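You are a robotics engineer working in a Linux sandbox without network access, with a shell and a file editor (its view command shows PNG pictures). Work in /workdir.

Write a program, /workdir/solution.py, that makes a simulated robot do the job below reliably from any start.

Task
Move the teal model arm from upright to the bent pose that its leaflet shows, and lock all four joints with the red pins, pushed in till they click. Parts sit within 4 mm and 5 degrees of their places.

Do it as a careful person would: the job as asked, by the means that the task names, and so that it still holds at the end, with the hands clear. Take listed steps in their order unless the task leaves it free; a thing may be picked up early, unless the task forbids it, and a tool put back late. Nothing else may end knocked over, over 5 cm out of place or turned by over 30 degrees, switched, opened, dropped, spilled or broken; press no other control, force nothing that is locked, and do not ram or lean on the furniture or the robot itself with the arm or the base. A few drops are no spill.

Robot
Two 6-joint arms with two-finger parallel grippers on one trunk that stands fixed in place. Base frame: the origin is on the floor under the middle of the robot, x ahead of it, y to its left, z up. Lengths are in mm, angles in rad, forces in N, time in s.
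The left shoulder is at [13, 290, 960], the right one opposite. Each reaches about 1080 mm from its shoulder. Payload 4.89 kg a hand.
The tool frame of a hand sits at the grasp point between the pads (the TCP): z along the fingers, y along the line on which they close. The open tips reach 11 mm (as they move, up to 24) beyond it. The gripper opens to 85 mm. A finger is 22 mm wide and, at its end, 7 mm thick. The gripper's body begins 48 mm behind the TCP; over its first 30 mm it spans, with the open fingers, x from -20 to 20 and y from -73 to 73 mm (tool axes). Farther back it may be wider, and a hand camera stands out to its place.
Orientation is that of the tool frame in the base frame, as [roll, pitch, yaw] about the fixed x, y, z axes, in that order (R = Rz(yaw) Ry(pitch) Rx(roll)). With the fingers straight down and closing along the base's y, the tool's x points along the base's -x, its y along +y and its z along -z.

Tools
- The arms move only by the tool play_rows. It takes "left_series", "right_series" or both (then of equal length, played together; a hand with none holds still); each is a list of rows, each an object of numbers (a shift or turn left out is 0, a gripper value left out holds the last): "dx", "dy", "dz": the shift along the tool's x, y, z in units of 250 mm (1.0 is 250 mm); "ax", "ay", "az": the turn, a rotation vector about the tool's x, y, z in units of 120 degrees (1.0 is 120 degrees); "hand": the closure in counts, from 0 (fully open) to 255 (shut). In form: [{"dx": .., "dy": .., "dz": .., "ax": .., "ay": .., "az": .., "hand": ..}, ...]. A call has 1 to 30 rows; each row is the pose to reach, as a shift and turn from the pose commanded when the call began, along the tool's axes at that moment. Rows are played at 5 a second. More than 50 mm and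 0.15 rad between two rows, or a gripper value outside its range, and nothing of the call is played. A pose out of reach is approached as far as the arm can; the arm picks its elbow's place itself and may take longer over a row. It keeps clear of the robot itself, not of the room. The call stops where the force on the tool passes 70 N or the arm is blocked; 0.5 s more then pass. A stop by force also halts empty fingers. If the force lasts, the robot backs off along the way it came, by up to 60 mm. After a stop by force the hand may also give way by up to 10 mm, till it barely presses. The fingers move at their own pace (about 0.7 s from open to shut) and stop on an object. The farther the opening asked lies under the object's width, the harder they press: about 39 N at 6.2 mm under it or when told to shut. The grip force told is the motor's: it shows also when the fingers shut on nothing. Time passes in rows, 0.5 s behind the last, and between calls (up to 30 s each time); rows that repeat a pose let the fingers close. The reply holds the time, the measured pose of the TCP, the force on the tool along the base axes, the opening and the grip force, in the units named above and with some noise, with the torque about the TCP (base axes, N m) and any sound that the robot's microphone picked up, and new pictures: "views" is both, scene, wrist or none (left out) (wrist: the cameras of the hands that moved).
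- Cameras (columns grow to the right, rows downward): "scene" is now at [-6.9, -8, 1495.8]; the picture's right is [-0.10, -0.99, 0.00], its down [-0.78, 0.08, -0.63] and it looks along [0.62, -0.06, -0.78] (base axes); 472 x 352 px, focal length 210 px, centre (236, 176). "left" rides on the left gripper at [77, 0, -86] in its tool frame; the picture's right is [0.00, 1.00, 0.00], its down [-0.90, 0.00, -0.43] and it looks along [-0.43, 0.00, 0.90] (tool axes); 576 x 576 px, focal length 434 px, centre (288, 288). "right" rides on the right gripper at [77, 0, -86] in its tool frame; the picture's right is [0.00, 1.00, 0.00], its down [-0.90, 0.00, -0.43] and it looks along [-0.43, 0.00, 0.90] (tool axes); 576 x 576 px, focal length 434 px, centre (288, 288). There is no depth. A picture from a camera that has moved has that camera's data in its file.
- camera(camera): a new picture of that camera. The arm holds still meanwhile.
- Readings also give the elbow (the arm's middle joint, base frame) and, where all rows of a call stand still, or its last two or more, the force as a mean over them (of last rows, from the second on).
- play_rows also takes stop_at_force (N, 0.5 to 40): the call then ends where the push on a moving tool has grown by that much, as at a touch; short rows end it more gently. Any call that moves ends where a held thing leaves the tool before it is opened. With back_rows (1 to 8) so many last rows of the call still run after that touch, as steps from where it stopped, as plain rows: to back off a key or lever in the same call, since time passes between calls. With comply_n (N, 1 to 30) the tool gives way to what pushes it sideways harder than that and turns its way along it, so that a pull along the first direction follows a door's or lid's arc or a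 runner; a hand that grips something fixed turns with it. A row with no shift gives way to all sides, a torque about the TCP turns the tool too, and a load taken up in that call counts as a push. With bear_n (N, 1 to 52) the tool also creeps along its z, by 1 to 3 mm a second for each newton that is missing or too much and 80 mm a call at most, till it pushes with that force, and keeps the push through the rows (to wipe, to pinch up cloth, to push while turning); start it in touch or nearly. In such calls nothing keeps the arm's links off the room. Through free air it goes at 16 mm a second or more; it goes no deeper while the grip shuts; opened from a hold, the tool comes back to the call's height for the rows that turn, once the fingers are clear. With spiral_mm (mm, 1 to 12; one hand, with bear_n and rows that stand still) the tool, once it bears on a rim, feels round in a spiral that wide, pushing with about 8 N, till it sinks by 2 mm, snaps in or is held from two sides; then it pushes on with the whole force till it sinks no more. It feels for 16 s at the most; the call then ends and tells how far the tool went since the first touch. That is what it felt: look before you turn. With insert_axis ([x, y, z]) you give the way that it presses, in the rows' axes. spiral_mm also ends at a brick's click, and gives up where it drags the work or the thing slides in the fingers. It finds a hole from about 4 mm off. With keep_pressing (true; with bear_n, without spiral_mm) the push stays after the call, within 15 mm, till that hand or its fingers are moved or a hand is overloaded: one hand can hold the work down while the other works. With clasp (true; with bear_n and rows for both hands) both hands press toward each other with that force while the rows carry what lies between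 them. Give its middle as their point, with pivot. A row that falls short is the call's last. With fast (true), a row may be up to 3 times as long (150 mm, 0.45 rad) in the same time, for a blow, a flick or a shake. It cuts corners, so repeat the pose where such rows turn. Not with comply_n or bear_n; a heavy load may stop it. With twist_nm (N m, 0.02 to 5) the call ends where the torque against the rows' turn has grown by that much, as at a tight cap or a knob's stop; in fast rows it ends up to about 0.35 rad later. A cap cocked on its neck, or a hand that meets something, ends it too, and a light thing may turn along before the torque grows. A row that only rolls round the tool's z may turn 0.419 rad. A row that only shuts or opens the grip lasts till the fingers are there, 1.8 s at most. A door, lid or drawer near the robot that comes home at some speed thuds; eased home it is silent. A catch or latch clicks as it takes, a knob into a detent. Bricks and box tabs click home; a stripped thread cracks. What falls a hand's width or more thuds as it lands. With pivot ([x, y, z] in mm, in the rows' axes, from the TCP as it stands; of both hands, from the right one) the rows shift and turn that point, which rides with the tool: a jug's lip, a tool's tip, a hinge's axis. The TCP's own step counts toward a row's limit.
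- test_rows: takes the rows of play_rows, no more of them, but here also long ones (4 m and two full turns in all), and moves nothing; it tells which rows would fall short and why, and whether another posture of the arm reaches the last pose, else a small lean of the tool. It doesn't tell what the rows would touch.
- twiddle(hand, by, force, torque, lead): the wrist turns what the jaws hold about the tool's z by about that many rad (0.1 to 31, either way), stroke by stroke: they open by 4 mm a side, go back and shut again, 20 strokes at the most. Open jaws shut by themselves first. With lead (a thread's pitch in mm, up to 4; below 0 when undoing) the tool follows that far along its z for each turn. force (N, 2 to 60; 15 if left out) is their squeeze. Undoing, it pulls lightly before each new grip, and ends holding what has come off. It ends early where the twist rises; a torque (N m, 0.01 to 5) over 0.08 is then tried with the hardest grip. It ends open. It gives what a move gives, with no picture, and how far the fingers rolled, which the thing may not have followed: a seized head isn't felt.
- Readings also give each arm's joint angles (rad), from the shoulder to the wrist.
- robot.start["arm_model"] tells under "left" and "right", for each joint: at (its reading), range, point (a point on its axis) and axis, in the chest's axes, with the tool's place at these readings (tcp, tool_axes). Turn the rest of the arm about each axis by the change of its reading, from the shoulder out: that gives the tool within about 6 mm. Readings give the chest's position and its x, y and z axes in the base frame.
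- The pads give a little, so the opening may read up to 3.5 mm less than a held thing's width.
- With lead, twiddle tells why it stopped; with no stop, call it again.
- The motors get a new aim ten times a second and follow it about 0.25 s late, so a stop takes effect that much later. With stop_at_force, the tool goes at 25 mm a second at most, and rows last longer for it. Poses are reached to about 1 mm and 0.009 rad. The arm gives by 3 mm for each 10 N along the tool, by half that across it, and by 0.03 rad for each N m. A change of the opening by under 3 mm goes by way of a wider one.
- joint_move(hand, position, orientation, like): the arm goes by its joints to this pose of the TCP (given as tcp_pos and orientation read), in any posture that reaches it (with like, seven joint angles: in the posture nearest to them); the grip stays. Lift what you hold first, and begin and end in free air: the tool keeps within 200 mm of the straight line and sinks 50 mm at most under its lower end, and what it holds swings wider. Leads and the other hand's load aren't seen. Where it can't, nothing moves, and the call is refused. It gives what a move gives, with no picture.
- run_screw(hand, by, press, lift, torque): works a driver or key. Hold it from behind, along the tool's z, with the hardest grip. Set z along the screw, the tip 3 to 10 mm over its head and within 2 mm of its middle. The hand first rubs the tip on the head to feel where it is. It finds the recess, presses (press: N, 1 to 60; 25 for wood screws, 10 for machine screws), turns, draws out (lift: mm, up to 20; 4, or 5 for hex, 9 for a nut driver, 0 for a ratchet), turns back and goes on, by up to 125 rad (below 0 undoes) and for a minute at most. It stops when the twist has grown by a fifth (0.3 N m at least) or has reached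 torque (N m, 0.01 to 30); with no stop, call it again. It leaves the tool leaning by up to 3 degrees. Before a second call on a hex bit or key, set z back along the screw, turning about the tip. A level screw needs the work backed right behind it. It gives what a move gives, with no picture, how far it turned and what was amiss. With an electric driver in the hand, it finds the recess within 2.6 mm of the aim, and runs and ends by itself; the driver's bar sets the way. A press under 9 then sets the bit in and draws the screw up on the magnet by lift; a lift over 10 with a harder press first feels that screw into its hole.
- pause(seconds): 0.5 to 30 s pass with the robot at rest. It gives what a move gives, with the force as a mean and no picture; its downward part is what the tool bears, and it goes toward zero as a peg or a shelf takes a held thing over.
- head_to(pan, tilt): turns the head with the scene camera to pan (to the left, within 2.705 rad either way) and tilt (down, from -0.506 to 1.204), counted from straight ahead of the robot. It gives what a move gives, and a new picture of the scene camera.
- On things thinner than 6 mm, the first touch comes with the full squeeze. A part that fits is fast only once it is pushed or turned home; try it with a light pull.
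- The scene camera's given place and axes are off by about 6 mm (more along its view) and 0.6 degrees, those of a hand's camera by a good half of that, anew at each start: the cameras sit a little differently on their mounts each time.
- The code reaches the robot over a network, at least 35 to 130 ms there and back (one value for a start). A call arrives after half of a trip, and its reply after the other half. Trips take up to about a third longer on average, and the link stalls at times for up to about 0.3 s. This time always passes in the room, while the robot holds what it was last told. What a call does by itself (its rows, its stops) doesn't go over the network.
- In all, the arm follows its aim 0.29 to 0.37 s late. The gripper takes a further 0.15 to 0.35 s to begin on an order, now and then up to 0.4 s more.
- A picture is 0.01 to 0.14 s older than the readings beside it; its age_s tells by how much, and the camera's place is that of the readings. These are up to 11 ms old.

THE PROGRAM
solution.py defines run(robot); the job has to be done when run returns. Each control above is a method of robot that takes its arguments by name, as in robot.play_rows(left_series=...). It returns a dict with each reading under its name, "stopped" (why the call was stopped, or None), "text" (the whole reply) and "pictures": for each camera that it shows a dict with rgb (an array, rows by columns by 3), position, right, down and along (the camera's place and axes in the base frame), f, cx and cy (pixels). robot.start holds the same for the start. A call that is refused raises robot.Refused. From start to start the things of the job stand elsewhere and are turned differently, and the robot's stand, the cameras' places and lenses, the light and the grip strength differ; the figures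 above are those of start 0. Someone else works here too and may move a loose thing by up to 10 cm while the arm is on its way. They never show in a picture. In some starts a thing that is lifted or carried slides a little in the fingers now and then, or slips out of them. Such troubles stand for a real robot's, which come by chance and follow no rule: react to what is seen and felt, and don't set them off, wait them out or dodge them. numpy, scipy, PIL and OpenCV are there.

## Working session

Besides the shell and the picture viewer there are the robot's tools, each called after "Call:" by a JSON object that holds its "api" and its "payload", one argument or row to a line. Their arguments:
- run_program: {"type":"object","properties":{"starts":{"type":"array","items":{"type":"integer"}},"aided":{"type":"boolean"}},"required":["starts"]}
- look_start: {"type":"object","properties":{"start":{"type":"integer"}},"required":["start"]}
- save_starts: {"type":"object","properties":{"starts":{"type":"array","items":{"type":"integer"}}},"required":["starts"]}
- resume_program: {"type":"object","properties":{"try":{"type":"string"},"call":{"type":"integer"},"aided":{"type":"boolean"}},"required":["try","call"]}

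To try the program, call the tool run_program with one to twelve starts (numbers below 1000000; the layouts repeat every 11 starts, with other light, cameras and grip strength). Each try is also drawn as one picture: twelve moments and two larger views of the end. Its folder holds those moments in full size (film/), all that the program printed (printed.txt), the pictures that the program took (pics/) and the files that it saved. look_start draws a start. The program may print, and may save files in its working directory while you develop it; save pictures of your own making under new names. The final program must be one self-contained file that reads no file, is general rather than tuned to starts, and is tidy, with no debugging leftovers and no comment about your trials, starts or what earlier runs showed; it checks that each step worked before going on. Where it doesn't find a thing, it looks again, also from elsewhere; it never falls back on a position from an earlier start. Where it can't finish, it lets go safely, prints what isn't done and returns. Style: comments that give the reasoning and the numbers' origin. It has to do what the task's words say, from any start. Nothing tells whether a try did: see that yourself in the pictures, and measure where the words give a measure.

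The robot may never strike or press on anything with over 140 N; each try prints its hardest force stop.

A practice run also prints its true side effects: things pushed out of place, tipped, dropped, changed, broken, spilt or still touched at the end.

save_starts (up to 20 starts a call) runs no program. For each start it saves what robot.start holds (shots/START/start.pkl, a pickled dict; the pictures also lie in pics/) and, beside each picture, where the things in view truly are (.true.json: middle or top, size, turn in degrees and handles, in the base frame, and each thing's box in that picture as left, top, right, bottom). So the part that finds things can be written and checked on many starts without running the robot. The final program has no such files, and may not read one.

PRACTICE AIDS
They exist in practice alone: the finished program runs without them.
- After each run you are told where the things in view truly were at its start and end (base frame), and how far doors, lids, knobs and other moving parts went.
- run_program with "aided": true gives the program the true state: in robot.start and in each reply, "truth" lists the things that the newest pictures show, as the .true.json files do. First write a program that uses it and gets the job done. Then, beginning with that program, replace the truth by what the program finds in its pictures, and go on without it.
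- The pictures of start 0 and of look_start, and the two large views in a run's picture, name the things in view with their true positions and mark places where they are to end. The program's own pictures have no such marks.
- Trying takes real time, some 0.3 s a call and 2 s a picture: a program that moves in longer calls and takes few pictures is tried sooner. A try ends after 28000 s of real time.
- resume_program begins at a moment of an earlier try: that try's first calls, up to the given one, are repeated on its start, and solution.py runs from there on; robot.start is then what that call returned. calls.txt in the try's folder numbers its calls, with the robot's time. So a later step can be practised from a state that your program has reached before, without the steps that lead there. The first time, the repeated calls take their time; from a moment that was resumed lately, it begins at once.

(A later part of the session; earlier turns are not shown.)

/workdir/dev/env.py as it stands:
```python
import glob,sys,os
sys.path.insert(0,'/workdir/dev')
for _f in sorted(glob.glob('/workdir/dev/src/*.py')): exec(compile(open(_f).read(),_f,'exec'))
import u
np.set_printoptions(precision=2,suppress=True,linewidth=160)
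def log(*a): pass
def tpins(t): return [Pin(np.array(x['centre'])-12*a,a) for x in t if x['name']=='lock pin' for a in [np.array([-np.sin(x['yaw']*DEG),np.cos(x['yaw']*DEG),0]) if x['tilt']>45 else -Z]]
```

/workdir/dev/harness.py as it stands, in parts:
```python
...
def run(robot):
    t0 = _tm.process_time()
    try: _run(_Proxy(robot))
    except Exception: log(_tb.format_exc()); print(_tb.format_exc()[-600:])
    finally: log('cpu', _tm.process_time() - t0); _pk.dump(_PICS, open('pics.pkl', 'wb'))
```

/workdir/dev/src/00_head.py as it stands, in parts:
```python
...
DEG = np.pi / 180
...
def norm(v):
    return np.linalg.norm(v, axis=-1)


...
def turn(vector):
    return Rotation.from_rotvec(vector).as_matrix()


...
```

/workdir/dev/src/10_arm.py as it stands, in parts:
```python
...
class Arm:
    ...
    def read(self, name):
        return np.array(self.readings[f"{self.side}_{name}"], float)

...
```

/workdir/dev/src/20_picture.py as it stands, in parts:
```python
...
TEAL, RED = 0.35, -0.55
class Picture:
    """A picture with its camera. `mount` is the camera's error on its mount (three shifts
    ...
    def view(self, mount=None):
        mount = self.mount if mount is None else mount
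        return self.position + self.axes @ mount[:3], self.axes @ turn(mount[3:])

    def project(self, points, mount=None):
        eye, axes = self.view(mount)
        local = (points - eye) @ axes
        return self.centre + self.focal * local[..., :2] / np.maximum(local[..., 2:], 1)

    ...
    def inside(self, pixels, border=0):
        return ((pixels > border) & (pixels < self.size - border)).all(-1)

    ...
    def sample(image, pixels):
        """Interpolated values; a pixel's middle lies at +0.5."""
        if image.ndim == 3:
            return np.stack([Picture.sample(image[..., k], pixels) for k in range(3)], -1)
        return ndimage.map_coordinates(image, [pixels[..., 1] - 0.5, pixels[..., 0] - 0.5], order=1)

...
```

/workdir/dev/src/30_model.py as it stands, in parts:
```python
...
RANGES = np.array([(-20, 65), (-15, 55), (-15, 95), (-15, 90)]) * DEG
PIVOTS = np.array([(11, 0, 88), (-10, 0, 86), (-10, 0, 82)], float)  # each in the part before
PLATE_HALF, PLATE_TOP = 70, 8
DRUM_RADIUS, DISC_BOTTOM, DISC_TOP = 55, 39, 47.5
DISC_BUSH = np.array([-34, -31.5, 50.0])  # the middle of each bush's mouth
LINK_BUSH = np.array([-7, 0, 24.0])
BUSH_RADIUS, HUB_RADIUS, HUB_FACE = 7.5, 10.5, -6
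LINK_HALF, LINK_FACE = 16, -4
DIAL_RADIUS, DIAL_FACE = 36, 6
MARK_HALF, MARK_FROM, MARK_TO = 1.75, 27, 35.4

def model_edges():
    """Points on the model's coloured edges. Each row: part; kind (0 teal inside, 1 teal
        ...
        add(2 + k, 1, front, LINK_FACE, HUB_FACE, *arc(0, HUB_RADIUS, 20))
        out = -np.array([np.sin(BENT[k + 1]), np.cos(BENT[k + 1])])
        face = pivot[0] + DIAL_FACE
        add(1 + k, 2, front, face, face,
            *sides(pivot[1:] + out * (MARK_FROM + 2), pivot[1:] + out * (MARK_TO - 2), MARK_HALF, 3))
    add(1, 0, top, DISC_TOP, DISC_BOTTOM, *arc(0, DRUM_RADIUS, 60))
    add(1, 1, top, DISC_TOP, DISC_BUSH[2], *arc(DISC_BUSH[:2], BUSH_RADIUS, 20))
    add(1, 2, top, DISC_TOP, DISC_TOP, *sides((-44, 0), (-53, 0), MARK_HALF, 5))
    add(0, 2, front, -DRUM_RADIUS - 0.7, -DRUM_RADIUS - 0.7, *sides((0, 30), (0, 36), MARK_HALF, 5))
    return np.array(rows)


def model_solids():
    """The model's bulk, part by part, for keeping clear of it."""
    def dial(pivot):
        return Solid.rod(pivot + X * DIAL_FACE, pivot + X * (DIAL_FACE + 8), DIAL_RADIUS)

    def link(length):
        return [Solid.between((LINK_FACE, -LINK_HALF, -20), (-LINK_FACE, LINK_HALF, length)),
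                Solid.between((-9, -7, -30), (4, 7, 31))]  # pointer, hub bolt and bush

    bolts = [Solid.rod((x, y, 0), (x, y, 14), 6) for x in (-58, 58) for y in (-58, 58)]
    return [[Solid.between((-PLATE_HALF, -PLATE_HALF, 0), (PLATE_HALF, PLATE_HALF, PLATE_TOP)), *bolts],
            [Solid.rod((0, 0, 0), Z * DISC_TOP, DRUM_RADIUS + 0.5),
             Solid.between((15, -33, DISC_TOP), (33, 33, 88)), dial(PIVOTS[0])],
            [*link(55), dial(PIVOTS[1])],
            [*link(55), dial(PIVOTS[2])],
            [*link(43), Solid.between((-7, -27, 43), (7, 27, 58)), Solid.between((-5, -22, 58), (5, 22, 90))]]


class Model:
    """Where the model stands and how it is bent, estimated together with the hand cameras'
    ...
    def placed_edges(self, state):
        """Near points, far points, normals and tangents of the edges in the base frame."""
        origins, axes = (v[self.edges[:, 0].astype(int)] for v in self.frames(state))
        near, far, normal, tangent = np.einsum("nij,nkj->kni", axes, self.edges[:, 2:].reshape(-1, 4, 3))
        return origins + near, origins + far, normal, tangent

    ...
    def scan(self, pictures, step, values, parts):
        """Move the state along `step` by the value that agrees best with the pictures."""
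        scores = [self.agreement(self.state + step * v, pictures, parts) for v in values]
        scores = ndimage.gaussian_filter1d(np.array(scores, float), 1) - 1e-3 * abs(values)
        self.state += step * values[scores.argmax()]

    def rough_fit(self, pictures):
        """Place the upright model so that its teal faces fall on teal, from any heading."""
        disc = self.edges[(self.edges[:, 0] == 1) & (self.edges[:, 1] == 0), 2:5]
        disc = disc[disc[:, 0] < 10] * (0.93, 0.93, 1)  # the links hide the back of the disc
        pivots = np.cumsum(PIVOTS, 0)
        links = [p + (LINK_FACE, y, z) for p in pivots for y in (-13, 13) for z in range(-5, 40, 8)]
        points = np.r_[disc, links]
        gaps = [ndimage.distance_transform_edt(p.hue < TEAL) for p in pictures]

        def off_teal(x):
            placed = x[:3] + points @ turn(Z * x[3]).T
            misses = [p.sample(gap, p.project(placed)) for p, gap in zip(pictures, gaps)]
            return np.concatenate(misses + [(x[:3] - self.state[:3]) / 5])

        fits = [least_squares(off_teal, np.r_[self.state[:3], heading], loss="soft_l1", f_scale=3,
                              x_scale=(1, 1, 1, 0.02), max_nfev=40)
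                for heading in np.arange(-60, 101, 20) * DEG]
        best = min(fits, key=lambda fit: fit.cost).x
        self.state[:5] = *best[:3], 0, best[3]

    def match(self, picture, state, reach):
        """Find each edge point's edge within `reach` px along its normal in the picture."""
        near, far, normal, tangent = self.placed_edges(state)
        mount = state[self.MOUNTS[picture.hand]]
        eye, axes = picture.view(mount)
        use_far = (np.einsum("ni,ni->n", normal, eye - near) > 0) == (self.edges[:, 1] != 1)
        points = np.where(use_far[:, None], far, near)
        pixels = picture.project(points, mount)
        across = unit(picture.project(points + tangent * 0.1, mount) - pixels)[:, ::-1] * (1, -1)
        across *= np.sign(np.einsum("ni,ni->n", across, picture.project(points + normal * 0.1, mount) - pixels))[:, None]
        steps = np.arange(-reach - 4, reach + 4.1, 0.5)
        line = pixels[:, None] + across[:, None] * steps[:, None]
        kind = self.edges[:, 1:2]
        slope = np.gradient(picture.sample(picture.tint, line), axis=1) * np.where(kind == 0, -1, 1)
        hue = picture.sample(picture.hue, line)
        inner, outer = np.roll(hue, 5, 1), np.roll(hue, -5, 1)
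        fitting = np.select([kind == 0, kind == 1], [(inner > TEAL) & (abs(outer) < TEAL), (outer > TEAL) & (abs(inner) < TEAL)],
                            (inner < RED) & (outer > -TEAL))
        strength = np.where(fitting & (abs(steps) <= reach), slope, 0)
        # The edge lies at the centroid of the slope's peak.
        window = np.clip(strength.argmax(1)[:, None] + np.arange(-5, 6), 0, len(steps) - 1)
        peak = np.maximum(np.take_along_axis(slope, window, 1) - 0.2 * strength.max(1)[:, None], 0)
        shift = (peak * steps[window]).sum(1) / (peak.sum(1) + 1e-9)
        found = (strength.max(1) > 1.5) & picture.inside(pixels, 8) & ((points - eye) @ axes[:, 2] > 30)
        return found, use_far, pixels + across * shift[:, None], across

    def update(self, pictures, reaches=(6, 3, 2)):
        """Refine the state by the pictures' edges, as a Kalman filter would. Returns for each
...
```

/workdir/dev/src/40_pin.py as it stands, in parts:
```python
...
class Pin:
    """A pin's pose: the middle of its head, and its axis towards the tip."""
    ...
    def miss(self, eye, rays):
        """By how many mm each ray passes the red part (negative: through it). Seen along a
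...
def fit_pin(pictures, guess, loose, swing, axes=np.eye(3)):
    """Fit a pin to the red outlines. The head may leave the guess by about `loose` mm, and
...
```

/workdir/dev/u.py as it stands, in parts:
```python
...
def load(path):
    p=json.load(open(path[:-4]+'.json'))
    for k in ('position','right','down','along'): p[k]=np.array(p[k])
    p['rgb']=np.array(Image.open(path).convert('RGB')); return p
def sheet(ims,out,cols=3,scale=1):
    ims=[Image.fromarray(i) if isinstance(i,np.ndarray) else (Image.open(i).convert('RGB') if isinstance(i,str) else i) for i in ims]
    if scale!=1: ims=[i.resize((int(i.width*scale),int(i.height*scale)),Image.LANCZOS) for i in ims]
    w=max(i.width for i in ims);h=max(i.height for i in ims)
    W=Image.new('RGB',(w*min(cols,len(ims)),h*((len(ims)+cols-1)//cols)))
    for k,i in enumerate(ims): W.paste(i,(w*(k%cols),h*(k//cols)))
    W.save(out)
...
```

Call:
{"api": "run_program", "payload": {
  "starts": [1,7,8,9],
  "aided": true
}}

```text
start 1: the program ran to its end; ended at 16 s after 9 calls; force stops 0; side effects: none; picture: runs/012_start1/film.png
truly, at the start (base frame, mm): lock pin middle [592.0, -123.0, 729.0], turned 109.0 degrees; lock pin middle [522.0, -184.0, 729.0], turned -7.0 degrees; lock pin middle [646.0, -256.0, 729.0], turned 37.0 degrees; lock pin middle [582.0, -279.0, 729.0], turned -56.0 degrees; model arm hand middle [648.0, -12.0, 1010.0], turned to -0.0 degrees (shut -15.0, open 90.0); model arm forearm middle [656.0, -4.0, 952.0], turned to -0.0 degrees (shut -15.0, open 95.0); model arm upper link middle [664.0, 3.0, 869.0], turned to -0.0 degrees (shut -15.0, open 55.0); model arm turntable middle [664.0, 4.0, 779.0], turned to 45.0 degrees (shut -20.0, open 65.0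); backup battery middle [585.0, 275.0, 748.0], turned -87.0 degrees; fuse packet middle [490.0, 270.0, 748.0], turned -95.0 degrees; pin holder middle [645.0, -170.0, 734.0], turned -90.0 degrees; servo motor middle [397.0, 275.0, 749.0], turned -84.0 degrees; brown mailer right inner wall middle [446.0, 366.0, 741.0], turned to 0.0 degrees (shut 90.0, open 0.0)
truly, at the end (base frame, mm): lock pin middle [592.0, -123.0, 729.0], turned 109.0 degrees; lock pin middle [522.0, -184.0, 729.0], turned -7.0 degrees; model arm forearm middle [656.0, -4.0, 952.0], turned to -0.0 degrees (shut -15.0, open 95.0); model arm upper link middle [664.0, 3.0, 869.0], turned to -0.0 degrees (shut -15.0, open 55.0); model arm hand middle [648.0, -12.0, 1010.0], turned to -0.0 degrees (shut -15.0, open 90.0); model arm turntable middle [664.0, 4.0, 779.0], turned to 45.0 degrees (shut -20.0, open 65.0); pin holder middle [645.0, -170.0, 734.0], turned -90.0 degrees; fuse packet middle [490.0, 270.0, 748.0], turned -95.0 degrees; backup battery middle [585.0, 275.0, 748.0], turned -87.0 degrees; brown mailer right inner wall middle [446.0, 366.0, 741.0], turned to 0.0 degrees (shut 90.0, open 0.0); brown mailer right wall top middle [446.0, 400.0, 741.0], turned to 0.0 degrees (shut 90.0, open 0.0); servo motor middle [397.0, 275.0, 749.0], turned -84.0 degrees; brown mailer right outer wall middle [446.0, 435.0, 741.0], turned to -0.0 degrees (shut 90.0, open 0.0); brown mailer right back ear middle [534.0, 445.0, 741.0], turned to 0.0 degrees (shut 90.0, open 0.0); brown mailer right front ear middle [358.0, 445.0, 741.0], turned to -0.0 degrees (shut 90.0, open 0.0); brown mailer right lid wing middle [623.0, 455.0, 741.0], turned to 0.0 degrees (shut 90.0, open 0.0)
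truly, parts that move: model arm hand turns from -15 (shut) to 90 (open) degrees: -0 at the start, -0 to -0 on the way, -0 at the end; model arm forearm turns from -15 (shut) to 95 (open) degrees: -0 at the start, -0 to -0 on the way, -0 at the end; model arm upper link turns from -15 (shut) to 55 (open) degrees: -0 at the start, -0 to -0 on the way, -0 at the end; model arm turntable turns from -20 (shut) to 65 (open) degrees: 45 at the start, 45 to 45 on the way, 45 at the end; brown mailer right inner wall turns from 90 (shut) to 0 (open) degrees: 0 at the start, 0 to 0 on the way, 0 at the end; brown mailer right wall top turns from 90 (shut) to 0 (open) degrees: 0 at the start, 0 to 0 on the way, 0 at the end; brown mailer right back ear turns from 90 (shut) to 0 (open) degrees: 0 at the start, 0 to 0 on the way, 0 at the end; brown mailer right outer wall turns from 90 (shut) to 0 (open) degrees: -0 at the start, -0 to -0 on the way, -0 at the end
~^^^^^^^^^^^^^^^
  File "solution.py", line 880, in run
    J=Job(robot); J.left.move(J.left.pose[0]+(-30,60,10)); J.park_left(); J.locate_model(); m=J.model
                                                                          ~~~~~~~~~~~~~~^^
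  File "solution.py", line 862, in locate_model
    pictures.append(self.look_at_model((-170, 0, 190), (0, 0, 70), Z))
                    ~~~~~~~~~~~~~~~~~~^^^^^^^^^^^^^^^^^^^^^^^^^^^^^^^
  File "solution.py", line 822, in look_at_model
    raise Failed("no place from which to see the model")
<run_path>.Failed: no place from which to see the model

start 7: the program ran to its end; ended at 15 s after 9 calls; force stops 0; side effects: none; picture: runs/012_start7/film.png
truly, at the start (base frame, mm): lock pin middle [638.0, -74.0, 737.0], turned -127.0 degrees; lock pin middle [511.0, -203.0, 729.0], turned -163.0 degrees; lock pin middle [725.0, -258.0, 729.0], turned 128.0 degrees; lock pin middle [649.0, -221.0, 729.0], turned 150.0 degrees; model arm hand middle [648.0, -12.0, 1010.0], turned to -0.0 degrees (shut -15.0, open 90.0); model arm forearm middle [656.0, -4.0, 952.0], turned to -0.0 degrees (shut -15.0, open 95.0); model arm upper link middle [664.0, 3.0, 869.0], turned to -0.0 degrees (shut -15.0, open 55.0); model arm turntable middle [664.0, 4.0, 779.0], turned to 45.0 degrees (shut -20.0, open 65.0); backup battery middle [585.0, 275.0, 748.0], turned -87.0 degrees; fuse packet middle [490.0, 270.0, 748.0], turned -95.0 degrees; servo motor middle [397.0, 275.0, 749.0], turned -84.0 degrees; pin holder middle [645.0, -170.0, 734.0], turned -90.0 degrees; brown mailer right inner wall middle [446.0, 366.0, 741.0], turned to 0.0 degrees (shut 90.0, open 0.0); leaflet middle [877.0, -268.0, 853.0], turned -89.0 degrees; brown mailer right wall top middle [446.0, 400.0, 741.0], turned to 0.0 degrees (shut 90.0, open 0.0)
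truly, at the end (base frame, mm): lock pin middle [638.0, -74.0, 737.0], turned -127.0 degrees; lock pin middle [511.0, -203.0, 729.0], turned -163.0 degrees; model arm forearm middle [656.0, -4.0, 952.0], turned to -0.0 degrees (shut -15.0, open 95.0); model arm upper link middle [664.0, 3.0, 869.0], turned to -0.0 degrees (shut -15.0, open 55.0); model arm hand middle [648.0, -12.0, 1010.0], turned to -0.0 degrees (shut -15.0, open 90.0); model arm turntable middle [664.0, 4.0, 779.0], turned to 45.0 degrees (shut -20.0, open 65.0); pin holder middle [645.0, -170.0, 734.0], turned -90.0 degrees; backup battery middle [585.0, 275.0, 748.0], turned -87.0 degrees; fuse packet middle [490.0, 270.0, 748.0], turned -95.0 degrees; brown mailer right inner wall middle [446.0, 366.0, 741.0], turned to 0.0 degrees (shut 90.0, open 0.0); brown mailer right wall top middle [446.0, 400.0, 741.0], turned to 0.0 degrees (shut 90.0, open 0.0); servo motor middle [397.0, 275.0, 749.0], turned -84.0 degrees; brown mailer right outer wall middle [446.0, 435.0, 741.0], turned to -0.0 degrees (shut 90.0, open 0.0); brown mailer right back ear middle [534.0, 445.0, 741.0], turned to 0.0 degrees (shut 90.0, open 0.0); brown mailer right front ear middle [358.0, 445.0, 741.0], turned to -0.0 degrees (shut 90.0, open 0.0); brown mailer right lid wing middle [623.0, 455.0, 741.0], turned to 0.0 degrees (shut 90.0, open 0.0)
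truly, parts that move: model arm hand turns from -15 (shut) to 90 (open) degrees: -0 at the start, -0 to -0 on the way, -0 at the end; model arm forearm turns from -15 (shut) to 95 (open) degrees: -0 at the start, -0 to -0 on the way, -0 at the end; model arm upper link turns from -15 (shut) to 55 (open) degrees: -0 at the start, -0 to -0 on the way, -0 at the end; model arm turntable turns from -20 (shut) to 65 (open) degrees: 45 at the start, 45 to 45 on the way, 45 at the end; brown mailer right inner wall turns from 90 (shut) to 0 (open) degrees: 0 at the start, 0 to 0 on the way, 0 at the end; brown mailer right wall top turns from 90 (shut) to 0 (open) degrees: 0 at the start, 0 to 0 on the way, 0 at the end; brown mailer right outer wall turns from 90 (shut) to 0 (open) degrees: -0 at the start, -0 to -0 on the way, -0 at the end; brown mailer right back ear turns from 90 (shut) to 0 (open) degrees: 0 at the start, 0 to 0 on the way, 0 at the end
~^^^^^^^^^^^^^^^
  File "solution.py", line 880, in run
    J=Job(robot); J.left.move(J.left.pose[0]+(-30,60,10)); J.park_left(); J.locate_model(); m=J.model
                                                                          ~~~~~~~~~~~~~~^^
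  File "solution.py", line 862, in locate_model
    pictures.append(self.look_at_model((-170, 0, 190), (0, 0, 70), Z))
                    ~~~~~~~~~~~~~~~~~~^^^^^^^^^^^^^^^^^^^^^^^^^^^^^^^
  File "solution.py", line 822, in look_at_model
    raise Failed("no place from which to see the model")
<run_path>.Failed: no place from which to see the model

start 8: the program ran to its end; ended at 16 s after 9 calls; force stops 0; side effects: none; picture: runs/012_start8/film.png
truly, at the start (base frame, mm): lock pin middle [729.0, -251.0, 729.0], turned -148.0 degrees; lock pin middle [638.0, -88.0, 730.0], turned 28.0 degrees; lock pin middle [608.0, -296.0, 729.0], turned -88.0 degrees; lock pin middle [676.0, -115.0, 729.0], turned 51.0 degrees; model arm hand middle [648.0, -12.0, 1010.0], turned to -0.0 degrees (shut -15.0, open 90.0); model arm forearm middle [656.0, -4.0, 952.0], turned to -0.0 degrees (shut -15.0, open 95.0); model arm upper link middle [664.0, 3.0, 869.0], turned to -0.0 degrees (shut -15.0, open 55.0); model arm turntable middle [664.0, 4.0, 779.0], turned to 45.0 degrees (shut -20.0, open 65.0); backup battery middle [585.0, 275.0, 748.0], turned -87.0 degrees; fuse packet middle [490.0, 270.0, 748.0], turned -95.0 degrees; servo motor middle [397.0, 275.0, 749.0], turned -84.0 degrees; pin holder middle [645.0, -170.0, 734.0], turned -90.0 degrees; brown mailer right inner wall middle [446.0, 366.0, 741.0], turned to 0.0 degrees (shut 90.0, open 0.0); leaflet middle [873.0, -287.0, 853.0], turned -92.0 degrees; brown mailer right wall top middle [446.0, 400.0, 741.0], turned to 0.0 degrees (shut 90.0, open 0.0)
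truly, at the end (base frame, mm): lock pin middle [729.0, -251.0, 729.0], turned -148.0 degrees; lock pin middle [638.0, -88.0, 730.0], turned 28.0 degrees; lock pin middle [676.0, -115.0, 729.0], turned 51.0 degrees; model arm forearm middle [656.0, -4.0, 952.0], turned to -0.0 degrees (shut -15.0, open 95.0); model arm upper link middle [664.0, 3.0, 869.0], turned to -0.0 degrees (shut -15.0, open 55.0); model arm hand middle [648.0, -12.0, 1010.0], turned to -0.0 degrees (shut -15.0, open 90.0); model arm turntable middle [664.0, 4.0, 779.0], turned to 45.0 degrees (shut -20.0, open 65.0); pin holder middle [645.0, -170.0, 734.0], turned -90.0 degrees; backup battery middle [585.0, 275.0, 748.0], turned -87.0 degrees; fuse packet middle [490.0, 270.0, 748.0], turned -95.0 degrees; brown mailer right inner wall middle [446.0, 366.0, 741.0], turned to 0.0 degrees (shut 90.0, open 0.0); brown mailer right wall top middle [446.0, 400.0, 741.0], turned to 0.0 degrees (shut 90.0, open 0.0); servo motor middle [397.0, 275.0, 749.0], turned -84.0 degrees; brown mailer right outer wall middle [446.0, 435.0, 741.0], turned to -0.0 degrees (shut 90.0, open 0.0); brown mailer right back ear middle [534.0, 445.0, 741.0], turned to 0.0 degrees (shut 90.0, open 0.0); brown mailer right front ear middle [358.0, 445.0, 741.0], turned to -0.0 degrees (shut 90.0, open 0.0)
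truly, parts that move: model arm hand turns from -15 (shut) to 90 (open) degrees: -0 at the start, -0 to -0 on the way, -0 at the end; model arm forearm turns from -15 (shut) to 95 (open) degrees: -0 at the start, -0 to -0 on the way, -0 at the end; model arm upper link turns from -15 (shut) to 55 (open) degrees: -0 at the start, -0 to -0 on the way, -0 at the end; model arm turntable turns from -20 (shut) to 65 (open) degrees: 45 at the start, 45 to 45 on the way, 45 at the end; brown mailer right inner wall turns from 90 (shut) to 0 (open) degrees: 0 at the start, 0 to 0 on the way, 0 at the end; brown mailer right wall top turns from 90 (shut) to 0 (open) degrees: 0 at the start, 0 to 0 on the way, 0 at the end; brown mailer right back ear turns from 90 (shut) to 0 (open) degrees: 0 at the start, 0 to 0 on the way, 0 at the end; brown mailer right outer wall turns from 90 (shut) to 0 (open) degrees: -0 at the start, -0 to -0 on the way, -0 at the end
~^^^^^^^^^^^^^^^
  File "solution.py", line 880, in run
    J=Job(robot); J.left.move(J.left.pose[0]+(-30,60,10)); J.park_left(); J.locate_model(); m=J.model
                                                                          ~~~~~~~~~~~~~~^^
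  File "solution.py", line 862, in locate_model
    pictures.append(self.look_at_model((-170, 0, 190), (0, 0, 70), Z))
                    ~~~~~~~~~~~~~~~~~~^^^^^^^^^^^^^^^^^^^^^^^^^^^^^^^
  File "solution.py", line 822, in look_at_model
    raise Failed("no place from which to see the model")
<run_path>.Failed: no place from which to see the model

start 9: the program ran to its end; ended at 16 s after 9 calls; force stops 0; side effects: none; picture: runs/012_start9/film.png
truly, at the start (base frame, mm): lock pin middle [509.0, -159.0, 729.0], turned -59.0 degrees; lock pin middle [716.0, -114.0, 729.0], turned -161.0 degrees; lock pin middle [537.0, -218.0, 752.0], turned 69.0 degrees; lock pin middle [728.0, -248.0, 729.0], turned 122.0 degrees; model arm forearm middle [656.0, -4.0, 952.0], turned to -0.0 degrees (shut -15.0, open 95.0); model arm hand middle [648.0, -12.0, 1010.0], turned to -0.0 degrees (shut -15.0, open 90.0); model arm upper link middle [664.0, 3.0, 869.0], turned to -0.0 degrees (shut -15.0, open 55.0); model arm turntable middle [664.0, 4.0, 779.0], turned to 45.0 degrees (shut -20.0, open 65.0); backup battery middle [585.0, 275.0, 748.0], turned -87.0 degrees; fuse packet middle [490.0, 270.0, 748.0], turned -95.0 degrees; servo motor middle [397.0, 275.0, 749.0], turned -84.0 degrees; pin holder middle [610.0, -180.0, 734.0], turned -83.0 degrees; brown mailer right inner wall middle [446.0, 366.0, 741.0], turned to 0.0 degrees (shut 90.0, open 0.0); brown mailer right wall top middle [446.0, 400.0, 741.0], turned to 0.0 degrees (shut 90.0, open 0.0); brown mailer right back ear middle [534.0, 445.0, 741.0], turned to 0.0 degrees (shut 90.0, open 0.0); brown mailer right outer wall middle [446.0, 435.0, 741.0], turned to -0.0 degrees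 (shut 90.0, open 0.0)
truly, at the end (base frame, mm): lock pin middle [716.0, -114.0, 729.0], turned -161.0 degrees; model arm upper link middle [664.0, 3.0, 869.0], turned to -0.0 degrees (shut -15.0, open 55.0); model arm forearm middle [656.0, -4.0, 952.0], turned to -0.0 degrees (shut -15.0, open 95.0); model arm hand middle [648.0, -12.0, 1010.0], turned to -0.0 degrees (shut -15.0, open 90.0); model arm turntable middle [664.0, 4.0, 779.0], turned to 45.0 degrees (shut -20.0, open 65.0); pin holder middle [610.0, -180.0, 734.0], turned -83.0 degrees; backup battery middle [585.0, 275.0, 748.0], turned -87.0 degrees; fuse packet middle [490.0, 270.0, 748.0], turned -95.0 degrees; brown mailer right inner wall middle [446.0, 366.0, 741.0], turned to 0.0 degrees (shut 90.0, open 0.0); brown mailer right wall top middle [446.0, 400.0, 741.0], turned to 0.0 degrees (shut 90.0, open 0.0); servo motor middle [397.0, 275.0, 749.0], turned -84.0 degrees; brown mailer right outer wall middle [446.0, 435.0, 741.0], turned to -0.0 degrees (shut 90.0, open 0.0); brown mailer right back ear middle [534.0, 445.0, 741.0], turned to 0.0 degrees (shut 90.0, open 0.0); brown mailer right front ear middle [358.0, 445.0, 741.0], turned to -0.0 degrees (shut 90.0, open 0.0); brown mailer right lid wing middle [623.0, 455.0, 741.0], turned to 0.0 degrees (shut 90.0, open 0.0); brown mailer middle [446.0, 565.0, 741.0], turned -90.0 degrees
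truly, parts that move: model arm forearm turns from -15 (shut) to 95 (open) degrees: -0 at the start, -0 to -0 on the way, -0 at the end; model arm hand turns from -15 (shut) to 90 (open) degrees: -0 at the start, -0 to -0 on the way, -0 at the end; model arm upper link turns from -15 (shut) to 55 (open) degrees: -0 at the start, -0 to -0 on the way, -0 at the end; model arm turntable turns from -20 (shut) to 65 (open) degrees: 45 at the start, 45 to 45 on the way, 45 at the end; brown mailer right inner wall turns from 90 (shut) to 0 (open) degrees: 0 at the start, 0 to 0 on the way, 0 at the end; brown mailer right wall top turns from 90 (shut) to 0 (open) degrees: 0 at the start, 0 to 0 on the way, 0 at the end; brown mailer right back ear turns from 90 (shut) to 0 (open) degrees: 0 at the start, 0 to 0 on the way, 0 at the end; brown mailer right outer wall turns from 90 (shut) to 0 (open) degrees: -0 at the start, -0 to -0 on the way, -0 at the end
~^^^^^^^^^^^^^^^
  File "solution.py", line 880, in run
    J=Job(robot); J.left.move(J.left.pose[0]+(-30,60,10)); J.park_left(); J.locate_model(); m=J.model
                                                                          ~~~~~~~~~~~~~~^^
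  File "solution.py", line 862, in locate_model
    pictures.append(self.look_at_model((-170, 0, 190), (0, 0, 70), Z))
                    ~~~~~~~~~~~~~~~~~~^^^^^^^^^^^^^^^^^^^^^^^^^^^^^^^
  File "solution.py", line 822, in look_at_model
    raise Failed("no place from which to see the model")
<run_path>.Failed: no place from which to see the model
```

```bash
cd /workdir/dev; cat >> env.py <<'E'
def draw(pic,m,scale=1):
    im=np.ascontiguousarray(pic.rgb.astype(np.uint8)); f,uf,seen,ac=m.match(pic,m.state,2); n,fa=m.placed_edges(m.state)[:2]; uv=pic.project(np.where(uf[:,None],fa,n))
    for g,w in zip(f,uv): cv2.circle(im,(int(np.clip(w[0],-9,999)),int(np.clip(w[1],-9,999))),1,(255,255,0) if g else (255,0,255),-1)
    return im
E
cat > t5.py <<'E'
from env import *
import time
ims=[]
for r in ('012_start1','012_start7','012_start8','012_start9'):
    P=u.run(r); m=Model(); t=time.time()
    pics=[Picture(p,m.state[8:14],'right') for p in P if p['cam']=='right']
    m.state[:3]=[635,-15,730]
    m.rough_fit(pics[:2]); a=m.state[:5].copy(); m.rough_fit(pics); b=m.state[:5].copy()
    m.update(pics,(14,9,5,3)); m.scan(pics, np.eye(20)[3] - np.eye(20)[4], np.arange(-60, 60, 0.5) * DEG, [0]); m.covariance=Model().covariance
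    f=m.update(pics,(4,3,2,2))
    print(a,b,'\n  ',m.state[:3],m.state[3:8]/DEG,m.state[8:11],m.state[11:14]/DEG,f,np.sqrt(np.diag(m.covariance))[[0,1,2,8,9,10]],round(time.time()-t,1))
    ims+=[draw(p,m) for p in pics]
u.sheet(ims[:3]+ims[6:9],'../pics/a.png',3,.9)
E
python t5.py
```

```text
[651.81  -2.52 728.33   0.     0.87] [653.91  -1.28 726.57   0.     0.68] 
   [655.    -4.54 720.94] [ 0.67 44.49 -0.04  0.12  0.22] [-2.27 -1.47 -3.48] [ 0.05 -0.04  0.01] [ 29 196 191 181  67] [0.53 0.3  0.61 0.54 0.46 0.77] 4.2
[657.    -6.33 722.51   0.     0.92] [657.21  -6.57 722.08   0.     0.77] 
   [655.55  -4.36 720.76] [ 0.79 44.52  0.01  0.14 -0.02] [ 1.21  0.79 -1.57] [-0.04  0.25  0.19] [ 29 201 195 182  67] [0.49 0.31 0.63 0.64 0.44 0.76] 4.1
[653.47  -4.67 724.5    0.     0.9 ] [655.02  -5.02 723.58   0.     0.97] 
   [655.5   -4.31 720.57] [ 0.6  44.51 -0.21  0.21  0.73] [ 1.72 -1.4   0.73] [-0.34 -0.18  0.38] [ 29 189 180 157  46] [0.53 0.31 0.68 0.68 0.49 0.8 ] 3.8
[655.55 -10.5  722.55   0.     0.89] [669.11   0.86 714.8    0.     1.12] 
   [655.24  -4.7  720.  ] [ 0.52 44.56 -0.11  0.14  1.06] [ 3.42 -1.03  1.57] [-0.25  0.27 -0.47] [ 24 178 185 163  41] [0.5  0.28 0.58 0.51 0.43 0.73] 4.0
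```

View /workdir/pics/a.png

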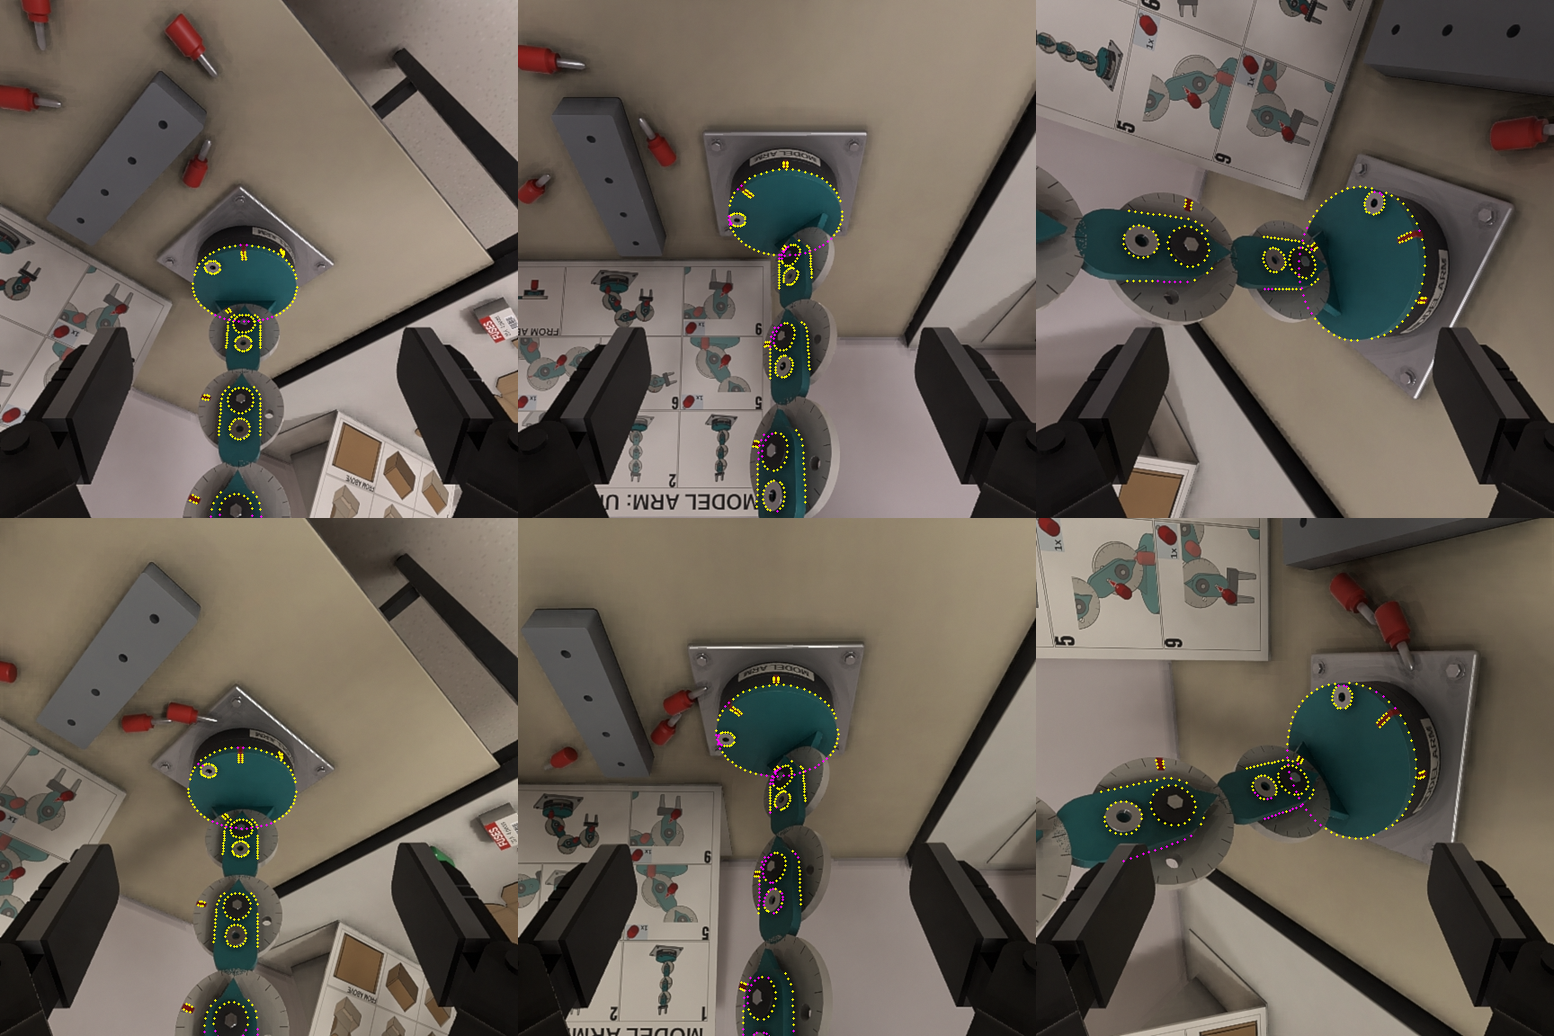

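```bash
cd /workdir/dev; cat > fitdims2.py <<'E'
from env import *
import env,sys,pickle
G=vars(env)
names=['PIVOTS','DRUM_RADIUS','DISC_BOTTOM','DISC_TOP','DISC_BUSH','LINK_BUSH','BUSH_RADIUS','HUB_RADIUS','HUB_FACE','LINK_HALF','LINK_FACE','DIAL_FACE','MARK_HALF']
d0=np.concatenate([np.ravel(G[n]) for n in names]).astype(float); sizes=[np.size(G[n]) for n in names]; shapes=[np.shape(G[n]) for n in names]
def setd(d):
    for n,v,s in zip(names,np.split(d,np.cumsum(sizes)[:-1]),shapes): G[n]=v.reshape(s) if s else float(v[0])
runs=sys.argv[1:]; V=[]; mounts=[]
for r in runs:
    m=Model(); m.state[:4]=655,-5,720,0; last={}; L=[]
    for p in u.run(r):
        for x in p['truth'] or []: 
            if 'now' in x: last[x['name']]=x['now']
        if p['cam']!='right' or 'model arm turntable' not in last: continue
        q=np.array([last.get('model arm '+n,0) for n in('turntable','upper link','forearm','hand')])*DEG
        pic=Picture(p,m.state[8:14],'right'); m.state[4:8]=q
        if m.match(pic,m.state,8)[0].sum()>70: L.append((pic,q))
    L=L[::len(L)//10+1]
    m.covariance[:8,:8]=np.eye(8)*1e-8
    for pic,q in L: m.state[4:8]=q; m.update([pic],(10,5,3,2))
    V+=[(pic,q,len(mounts)) for pic,q in L]; mounts.append(m.state[8:14].copy())
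print(len(V),'pictures')
m=Model(); nd=len(d0); x=np.r_[d0,np.ravel(mounts),np.zeros(6*len(V))]; x0=np.r_[d0,np.zeros(len(x)-nd)]
sig=np.r_[np.full(nd,1.),np.tile([3,3,3,.007,.007,.007],len(mounts)),np.tile([.15]*3+[.0005]*3,len(V))]; sig[[1,4,7]]=1e-3
def st(x,k):
    pic,q,j=V[k]; return np.r_[655,-5,720,0,q,x[nd+6*j:nd+6*j+6]+x[nd+6*len(mounts)+6*k:][:6],np.zeros(6)]
def res(x,k,M):
    s=st(x,k); f,uf,seen,ac=M; n,fa=m.placed_edges(s)[:2]; return np.einsum('ni,ni->n',V[k][0].project(np.where(uf[:,None],fa,n),s[8:14])-seen,ac)[f]
for it in range(5):
    setd(x[:nd]); m.edges=model_edges(); M=[m.match(V[k][0],st(x,k),3 if it<2 else 2) for k in range(len(V))]
    R=[res(x,k,M[k]) for k in range(len(V))]; J=[np.zeros((len(r),len(x))) for r in R]
    for k in range(len(V)):
        for i in range(6):
            c=nd+6*len(mounts)+6*k+i; y=x.copy(); y[c]+=1e-5; J[k][:,c]=J[k][:,nd+6*V[k][2]+i]=(res(y,k,M[k])-R[k])/1e-5
    for i in range(nd):
        y=x.copy(); y[i]+=1e-3; setd(y[:nd]); m.edges=model_edges()
        for k in range(len(V)): J[k][:,i]=(res(y,k,M[k])-R[k])/1e-3
    r=np.concatenate(R); Jm=np.concatenate(J); w=1/.6**2/(1+(r/.5)**2); H=Jm.T@(Jm*w[:,None])+np.diag(sig**-2.)
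    x-=np.linalg.solve(H,Jm.T@(w*r)+(x-x0)/sig**2); print(len(r),np.median(abs(r)).round(3),end=' | ')
setd(x[:nd]); print(); print({n:np.round(G[n],2).tolist() for n in names}); print(np.sqrt(np.diag(np.linalg.inv(H)))[:nd])
J=x[nd+6*len(mounts):].reshape(-1,6); print('jitter',J[:,:3].std(0),J[:,3:].std(0)*1000); print([round(float(np.median(abs(r))),2) for r in R])
MM=x[nd:nd+6*len(mounts)].reshape(-1,6); pickle.dump(dict(zip(runs,MM)),open('mounts.pkl','wb'))
E
python fitdims2.py 012_start1 012_start7 012_start8 012_start9 011_start0 008_start2 006_start2
```

```text
31 pictures
5573 0.551 | 5594 0.258 | 5531 0.229 | 5535 0.224 | 5536 0.224 | 
{'PIVOTS': [[11.87, -0.0, 88.1], [-10.01, -0.0, 86.12], [-9.92, 0.0, 82.16]], 'DRUM_RADIUS': 54.64, 'DISC_BOTTOM': 38.61, 'DISC_TOP': 46.96, 'DISC_BUSH': [-33.39, -31.4, 49.78], 'LINK_BUSH': [-7.21, -0.05, 23.92], 'BUSH_RADIUS': 7.43, 'HUB_RADIUS': 10.45, 'HUB_FACE': -6.24, 'LINK_HALF': 15.8, 'LINK_FACE': -3.96, 'DIAL_FACE': 6.0, 'MARK_HALF': 1.9}
[0.05 0.   0.07 0.05 0.   0.06 0.05 0.   0.05 0.04 0.09 0.09 0.07 0.05 0.11 0.05 0.02 0.03 0.02 0.01 0.06 0.01 0.03 0.07 0.02]
jitter [0.1  0.07 0.05] [0.24 0.22 0.2 ]
[0.16, 0.25, 0.21, 0.2, 0.17, 0.22, 0.18, 0.25, 0.2, 0.21, 0.3, 0.26, 0.27, 0.31, 0.54, 0.17, 0.2, 0.22, 0.26, 0.2, 0.19, 0.19, 0.22, 0.16, 0.28, 0.27, 0.32, 0.26, 0.31, 0.25, 0.26]
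```

```bash
cd /workdir/dev; python - <<'E'
s=open('src/30_model.py').read()
for a,b in (("(11, 0, 88)","(12, 0, 88)"),("55, 39, 47.5","54.7, 38.6, 47"),("[-34, -31.5, 50.0]","[-33.5, -31.4, 50]"),("[-7, 0, 24.0]","[-7.2, 0, 24]"),("7.5, 10.5, -6","7.45, 10.45, -6.2"),("LINK_FACE = 16, -4","LINK_FACE = 15.8, -4"),("1.75, 27, 35.4","1.9, 27, 35.4"),("DRUM_RADIUS - 0.7, -DRUM_RADIUS - 0.7","DRUM_RADIUS - 1, -DRUM_RADIUS - 1"),("DRUM_RADIUS + 0.5","DRUM_RADIUS + 1")):
    assert a in s,a; s=s.replace(a,b)
old=s[s.index("    def rough_fit"):s.index("    def match(")]
new='''    def rough_fit(self, pictures):
        """Place the upright model, from any heading, so that points just inside its teal
        faces fall on teal and points just outside them do not."""
        ring = np.array([(np.cos(a), np.sin(a), 0) for a in np.arange(85, 276, 8) * DEG])  # the links hide the rest
        pivots = np.cumsum(PIVOTS, 0)
        inner, outer = (np.r_[ring * radius + Z * height,
                              [p + (LINK_FACE, y, z) for p in pivots for y in (-half, half) for z in range(-5, 30, 8)]]
                        for radius, height, half in ((51, DISC_TOP, 13), (60, DISC_BOTTOM, 22)))
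        depths = [[ndimage.distance_transform_edt(mask) for mask in (p.hue < TEAL, p.hue > TEAL)] for p in pictures]

        def misplaced(x):
            rot = turn(Z * x[3])
            misses = [picture.sample(depth, picture.project(x[:3] + points @ rot.T))
                      for picture, pair in zip(pictures, depths) for depth, points in zip(pair, (inner, outer))]
            return np.concatenate(misses + [(x[:3] - self.state[:3]) / 10])

        fits = [least_squares(misplaced, np.r_[self.state[:3], heading], loss="soft_l1", f_scale=3,
                              x_scale=(1, 1, 1, 0.02), max_nfev=40)
                for heading in np.arange(-60, 101, 20) * DEG]
        best = min(fits, key=lambda fit: fit.cost).x
        self.state[:5] = *best[:3], 0, best[3]

'''
s=s.replace(old,new); open('src/30_model.py','w').write(s)
E
python t5.py; cat > t6.py <<'E'
from env import *
import env,pickle
G=vars(env); MM=pickle.load(open('mounts.pkl','rb'))
data=[]
for r in ('008_start2','011_start0','012_start1','012_start7','012_start8'):
    for i,p in enumerate(u.run(r)):
        if p['cam']!='right' or not p['truth']: continue
        pic=Picture(p,MM[r])
        for t in tpins(p['truth']):
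            d=norm(t.head-pic.position)
            if d<330 and abs(t.head[2]-729)<.6 and pic.inside(pic.project(t.head),40) and p['width']>25:
                f=fit_pin([pic],t,np.array([5,5,.01]),np.array([.2,.2,.001])); g=fit_pin([pic],t,np.array([5,5,5]),np.array([.2,.2,.2]))
                print(r,i,int(d),round(f.match,2),f.head-t.head,(f.axis-t.axis)/DEG,'free',g.head[2].round(1),(g.axis[2]/DEG).round(1))
                if f.match>.6:
                    rays=pic.rays(pic.red_outline); eye=pic.view()[0]; data.append((eye,rays[abs(f.miss(eye,rays))<.8],f,d/434))
N=['HEAD_RADIUS','HEAD_HALF','BEVEL','COLLAR_RADIUS','COLLAR_END']
def res(x):
    G.update(zip(N,x[:5])); G['HEAD_HALF']=12
    return np.concatenate([(Pin(f.head+[*y[:2],0],turn(Z*y[2])@f.axis).miss(e,r)-x[1]*px)/px for (e,r,f,px),y in zip(data,x[5:].reshape(-1,3))])
x=np.r_[[G[n] for n in N],np.zeros(3*len(data))]; x[1]=0
r=least_squares(res,x,loss='cauchy',f_scale=.4,max_nfev=20); print(r.x[:5],np.median(abs(r.fun)))
E
python t6.py
```

```text
[652.79  -2.03 729.51   0.     0.69] [652.49  -2.04 729.06   0.     0.7 ] 
   [654.34  -5.02 720.99] [ 0.22 45.05 -0.01  0.09  0.27] [-2.31 -0.98 -3.95] [ 0.14 -0.01 -0.03] [ 28 223 196 187  69] [0.52 0.29 0.6  0.49 0.42 0.76] 4.8
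[659.26  -5.56 718.07   0.     0.57] [659.51  -6.1  720.85   0.     0.78] 
   [654.93  -4.83 720.62] [ 0.29 45.03  0.04  0.05  0.17] [ 1.46  1.72 -1.75] [0.17 0.23 0.21] [ 26 224 199 186  67] [0.49 0.31 0.62 0.58 0.41 0.75] 4.9
[652.87  -4.73 726.38   0.     0.77] [655.71  -4.47 725.68   0.     0.79] 
   [654.89  -4.83 720.61] [ 0.14 45.06 -0.1   0.12  1.19] [ 1.93 -0.61  0.33] [-0.18 -0.2   0.31] [ 29 211 181 154  47] [0.52 0.31 0.66 0.61 0.45 0.78] 5.0
[655.84  -9.64 725.15   0.     0.63] [655.83  -7.81 725.6    0.     0.88] 
   [654.68  -5.25 720.01] [ 0.13 45.08 -0.    0.08  1.41] [ 3.57 -0.6   1.16] [-0.15  0.25 -0.53] [ 25 219 194 173  43] [0.49 0.28 0.57 0.46 0.39 0.73] 4.7
008_start2 1 295 0.82 [ 0.41 -0.18 -0.  ] [0.34 2.49 0.  ] free 724.9 1.8
008_start2 9 246 0.67 [-1.2  -0.76 -0.  ] [ 0.23 -0.35 -0.  ] free 726.5 -1.6
008_start2 9 308 0.15 [-0.1  -1.02 -0.  ] [0.52 1.59 0.  ] free 728.8 0.7
008_start2 9 275 0.58 [-0.15 -0.79 -0.  ] [-0.04 -0.2  -0.  ] free 724.2 0.1
008_start2 10 163 0.77 [-1.03 -1.08 -0.  ] [ 0.03 -0.04  0.  ] free 726.8 1.5
008_start2 10 249 0.37 [-0.12 -0.82 -0.  ] [ 0.73  2.28 -0.  ] free 728.2 -0.6
008_start2 10 206 0.7 [-0.22 -0.83 -0.  ] [0.05 0.24 0.  ] free 726.5 0.7
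008_start2 14 140 0.66 [ 0.13  1.24 -0.  ] [0.15 0.98 0.  ] free 727.9 6.2
011_start0 3 286 0.81 [ 0.3   0.01 -0.  ] [0.01 1.06 0.  ] free 725.6 0.5
011_start0 3 303 0.7 [-0.28  0.54 -0.  ] [-0.04 -0.15 -0.  ] free 725.8 -3.1
011_start0 4 164 1.0 [-0.03 -0.18 -0.  ] [-0.   -0.12  0.  ] free 727.1 3.0
011_start0 4 290 0.8 [-0.55  0.19 -0.  ] [ 1.46 -0.3  -0.  ] free 724.3 -1.3
011_start0 4 229 0.55 [-0.57  0.31 -0.  ] [ 1.41 -0.16 -0.  ] free 723.6 -0.5
011_start0 4 181 0.66 [-0.14  0.91 -0.  ] [0.1  0.37 0.  ] free 726.5 1.3
011_start0 6 191 0.64 [ 0.25 -0.49 -0.  ] [-0.   -0.29 -0.  ] free 726.1 1.1
011_start0 7 176 0.8 [-0.03  0.3  -0.  ] [-0.   -0.41 -0.  ] free 726.0 0.3
012_start1 3 281 1.0 [-0.32 -0.21 -0.  ] [-0.2   0.59  0.  ] free 725.4 -0.1
012_start8 3 322 0.56 [-1.31 -0.02 -0.  ] [1.29 1.54 0.  ] free 726.7 2.0
[ 8.91 -0.36  1.89  6.51 15.93] 0.1755379990633102
```

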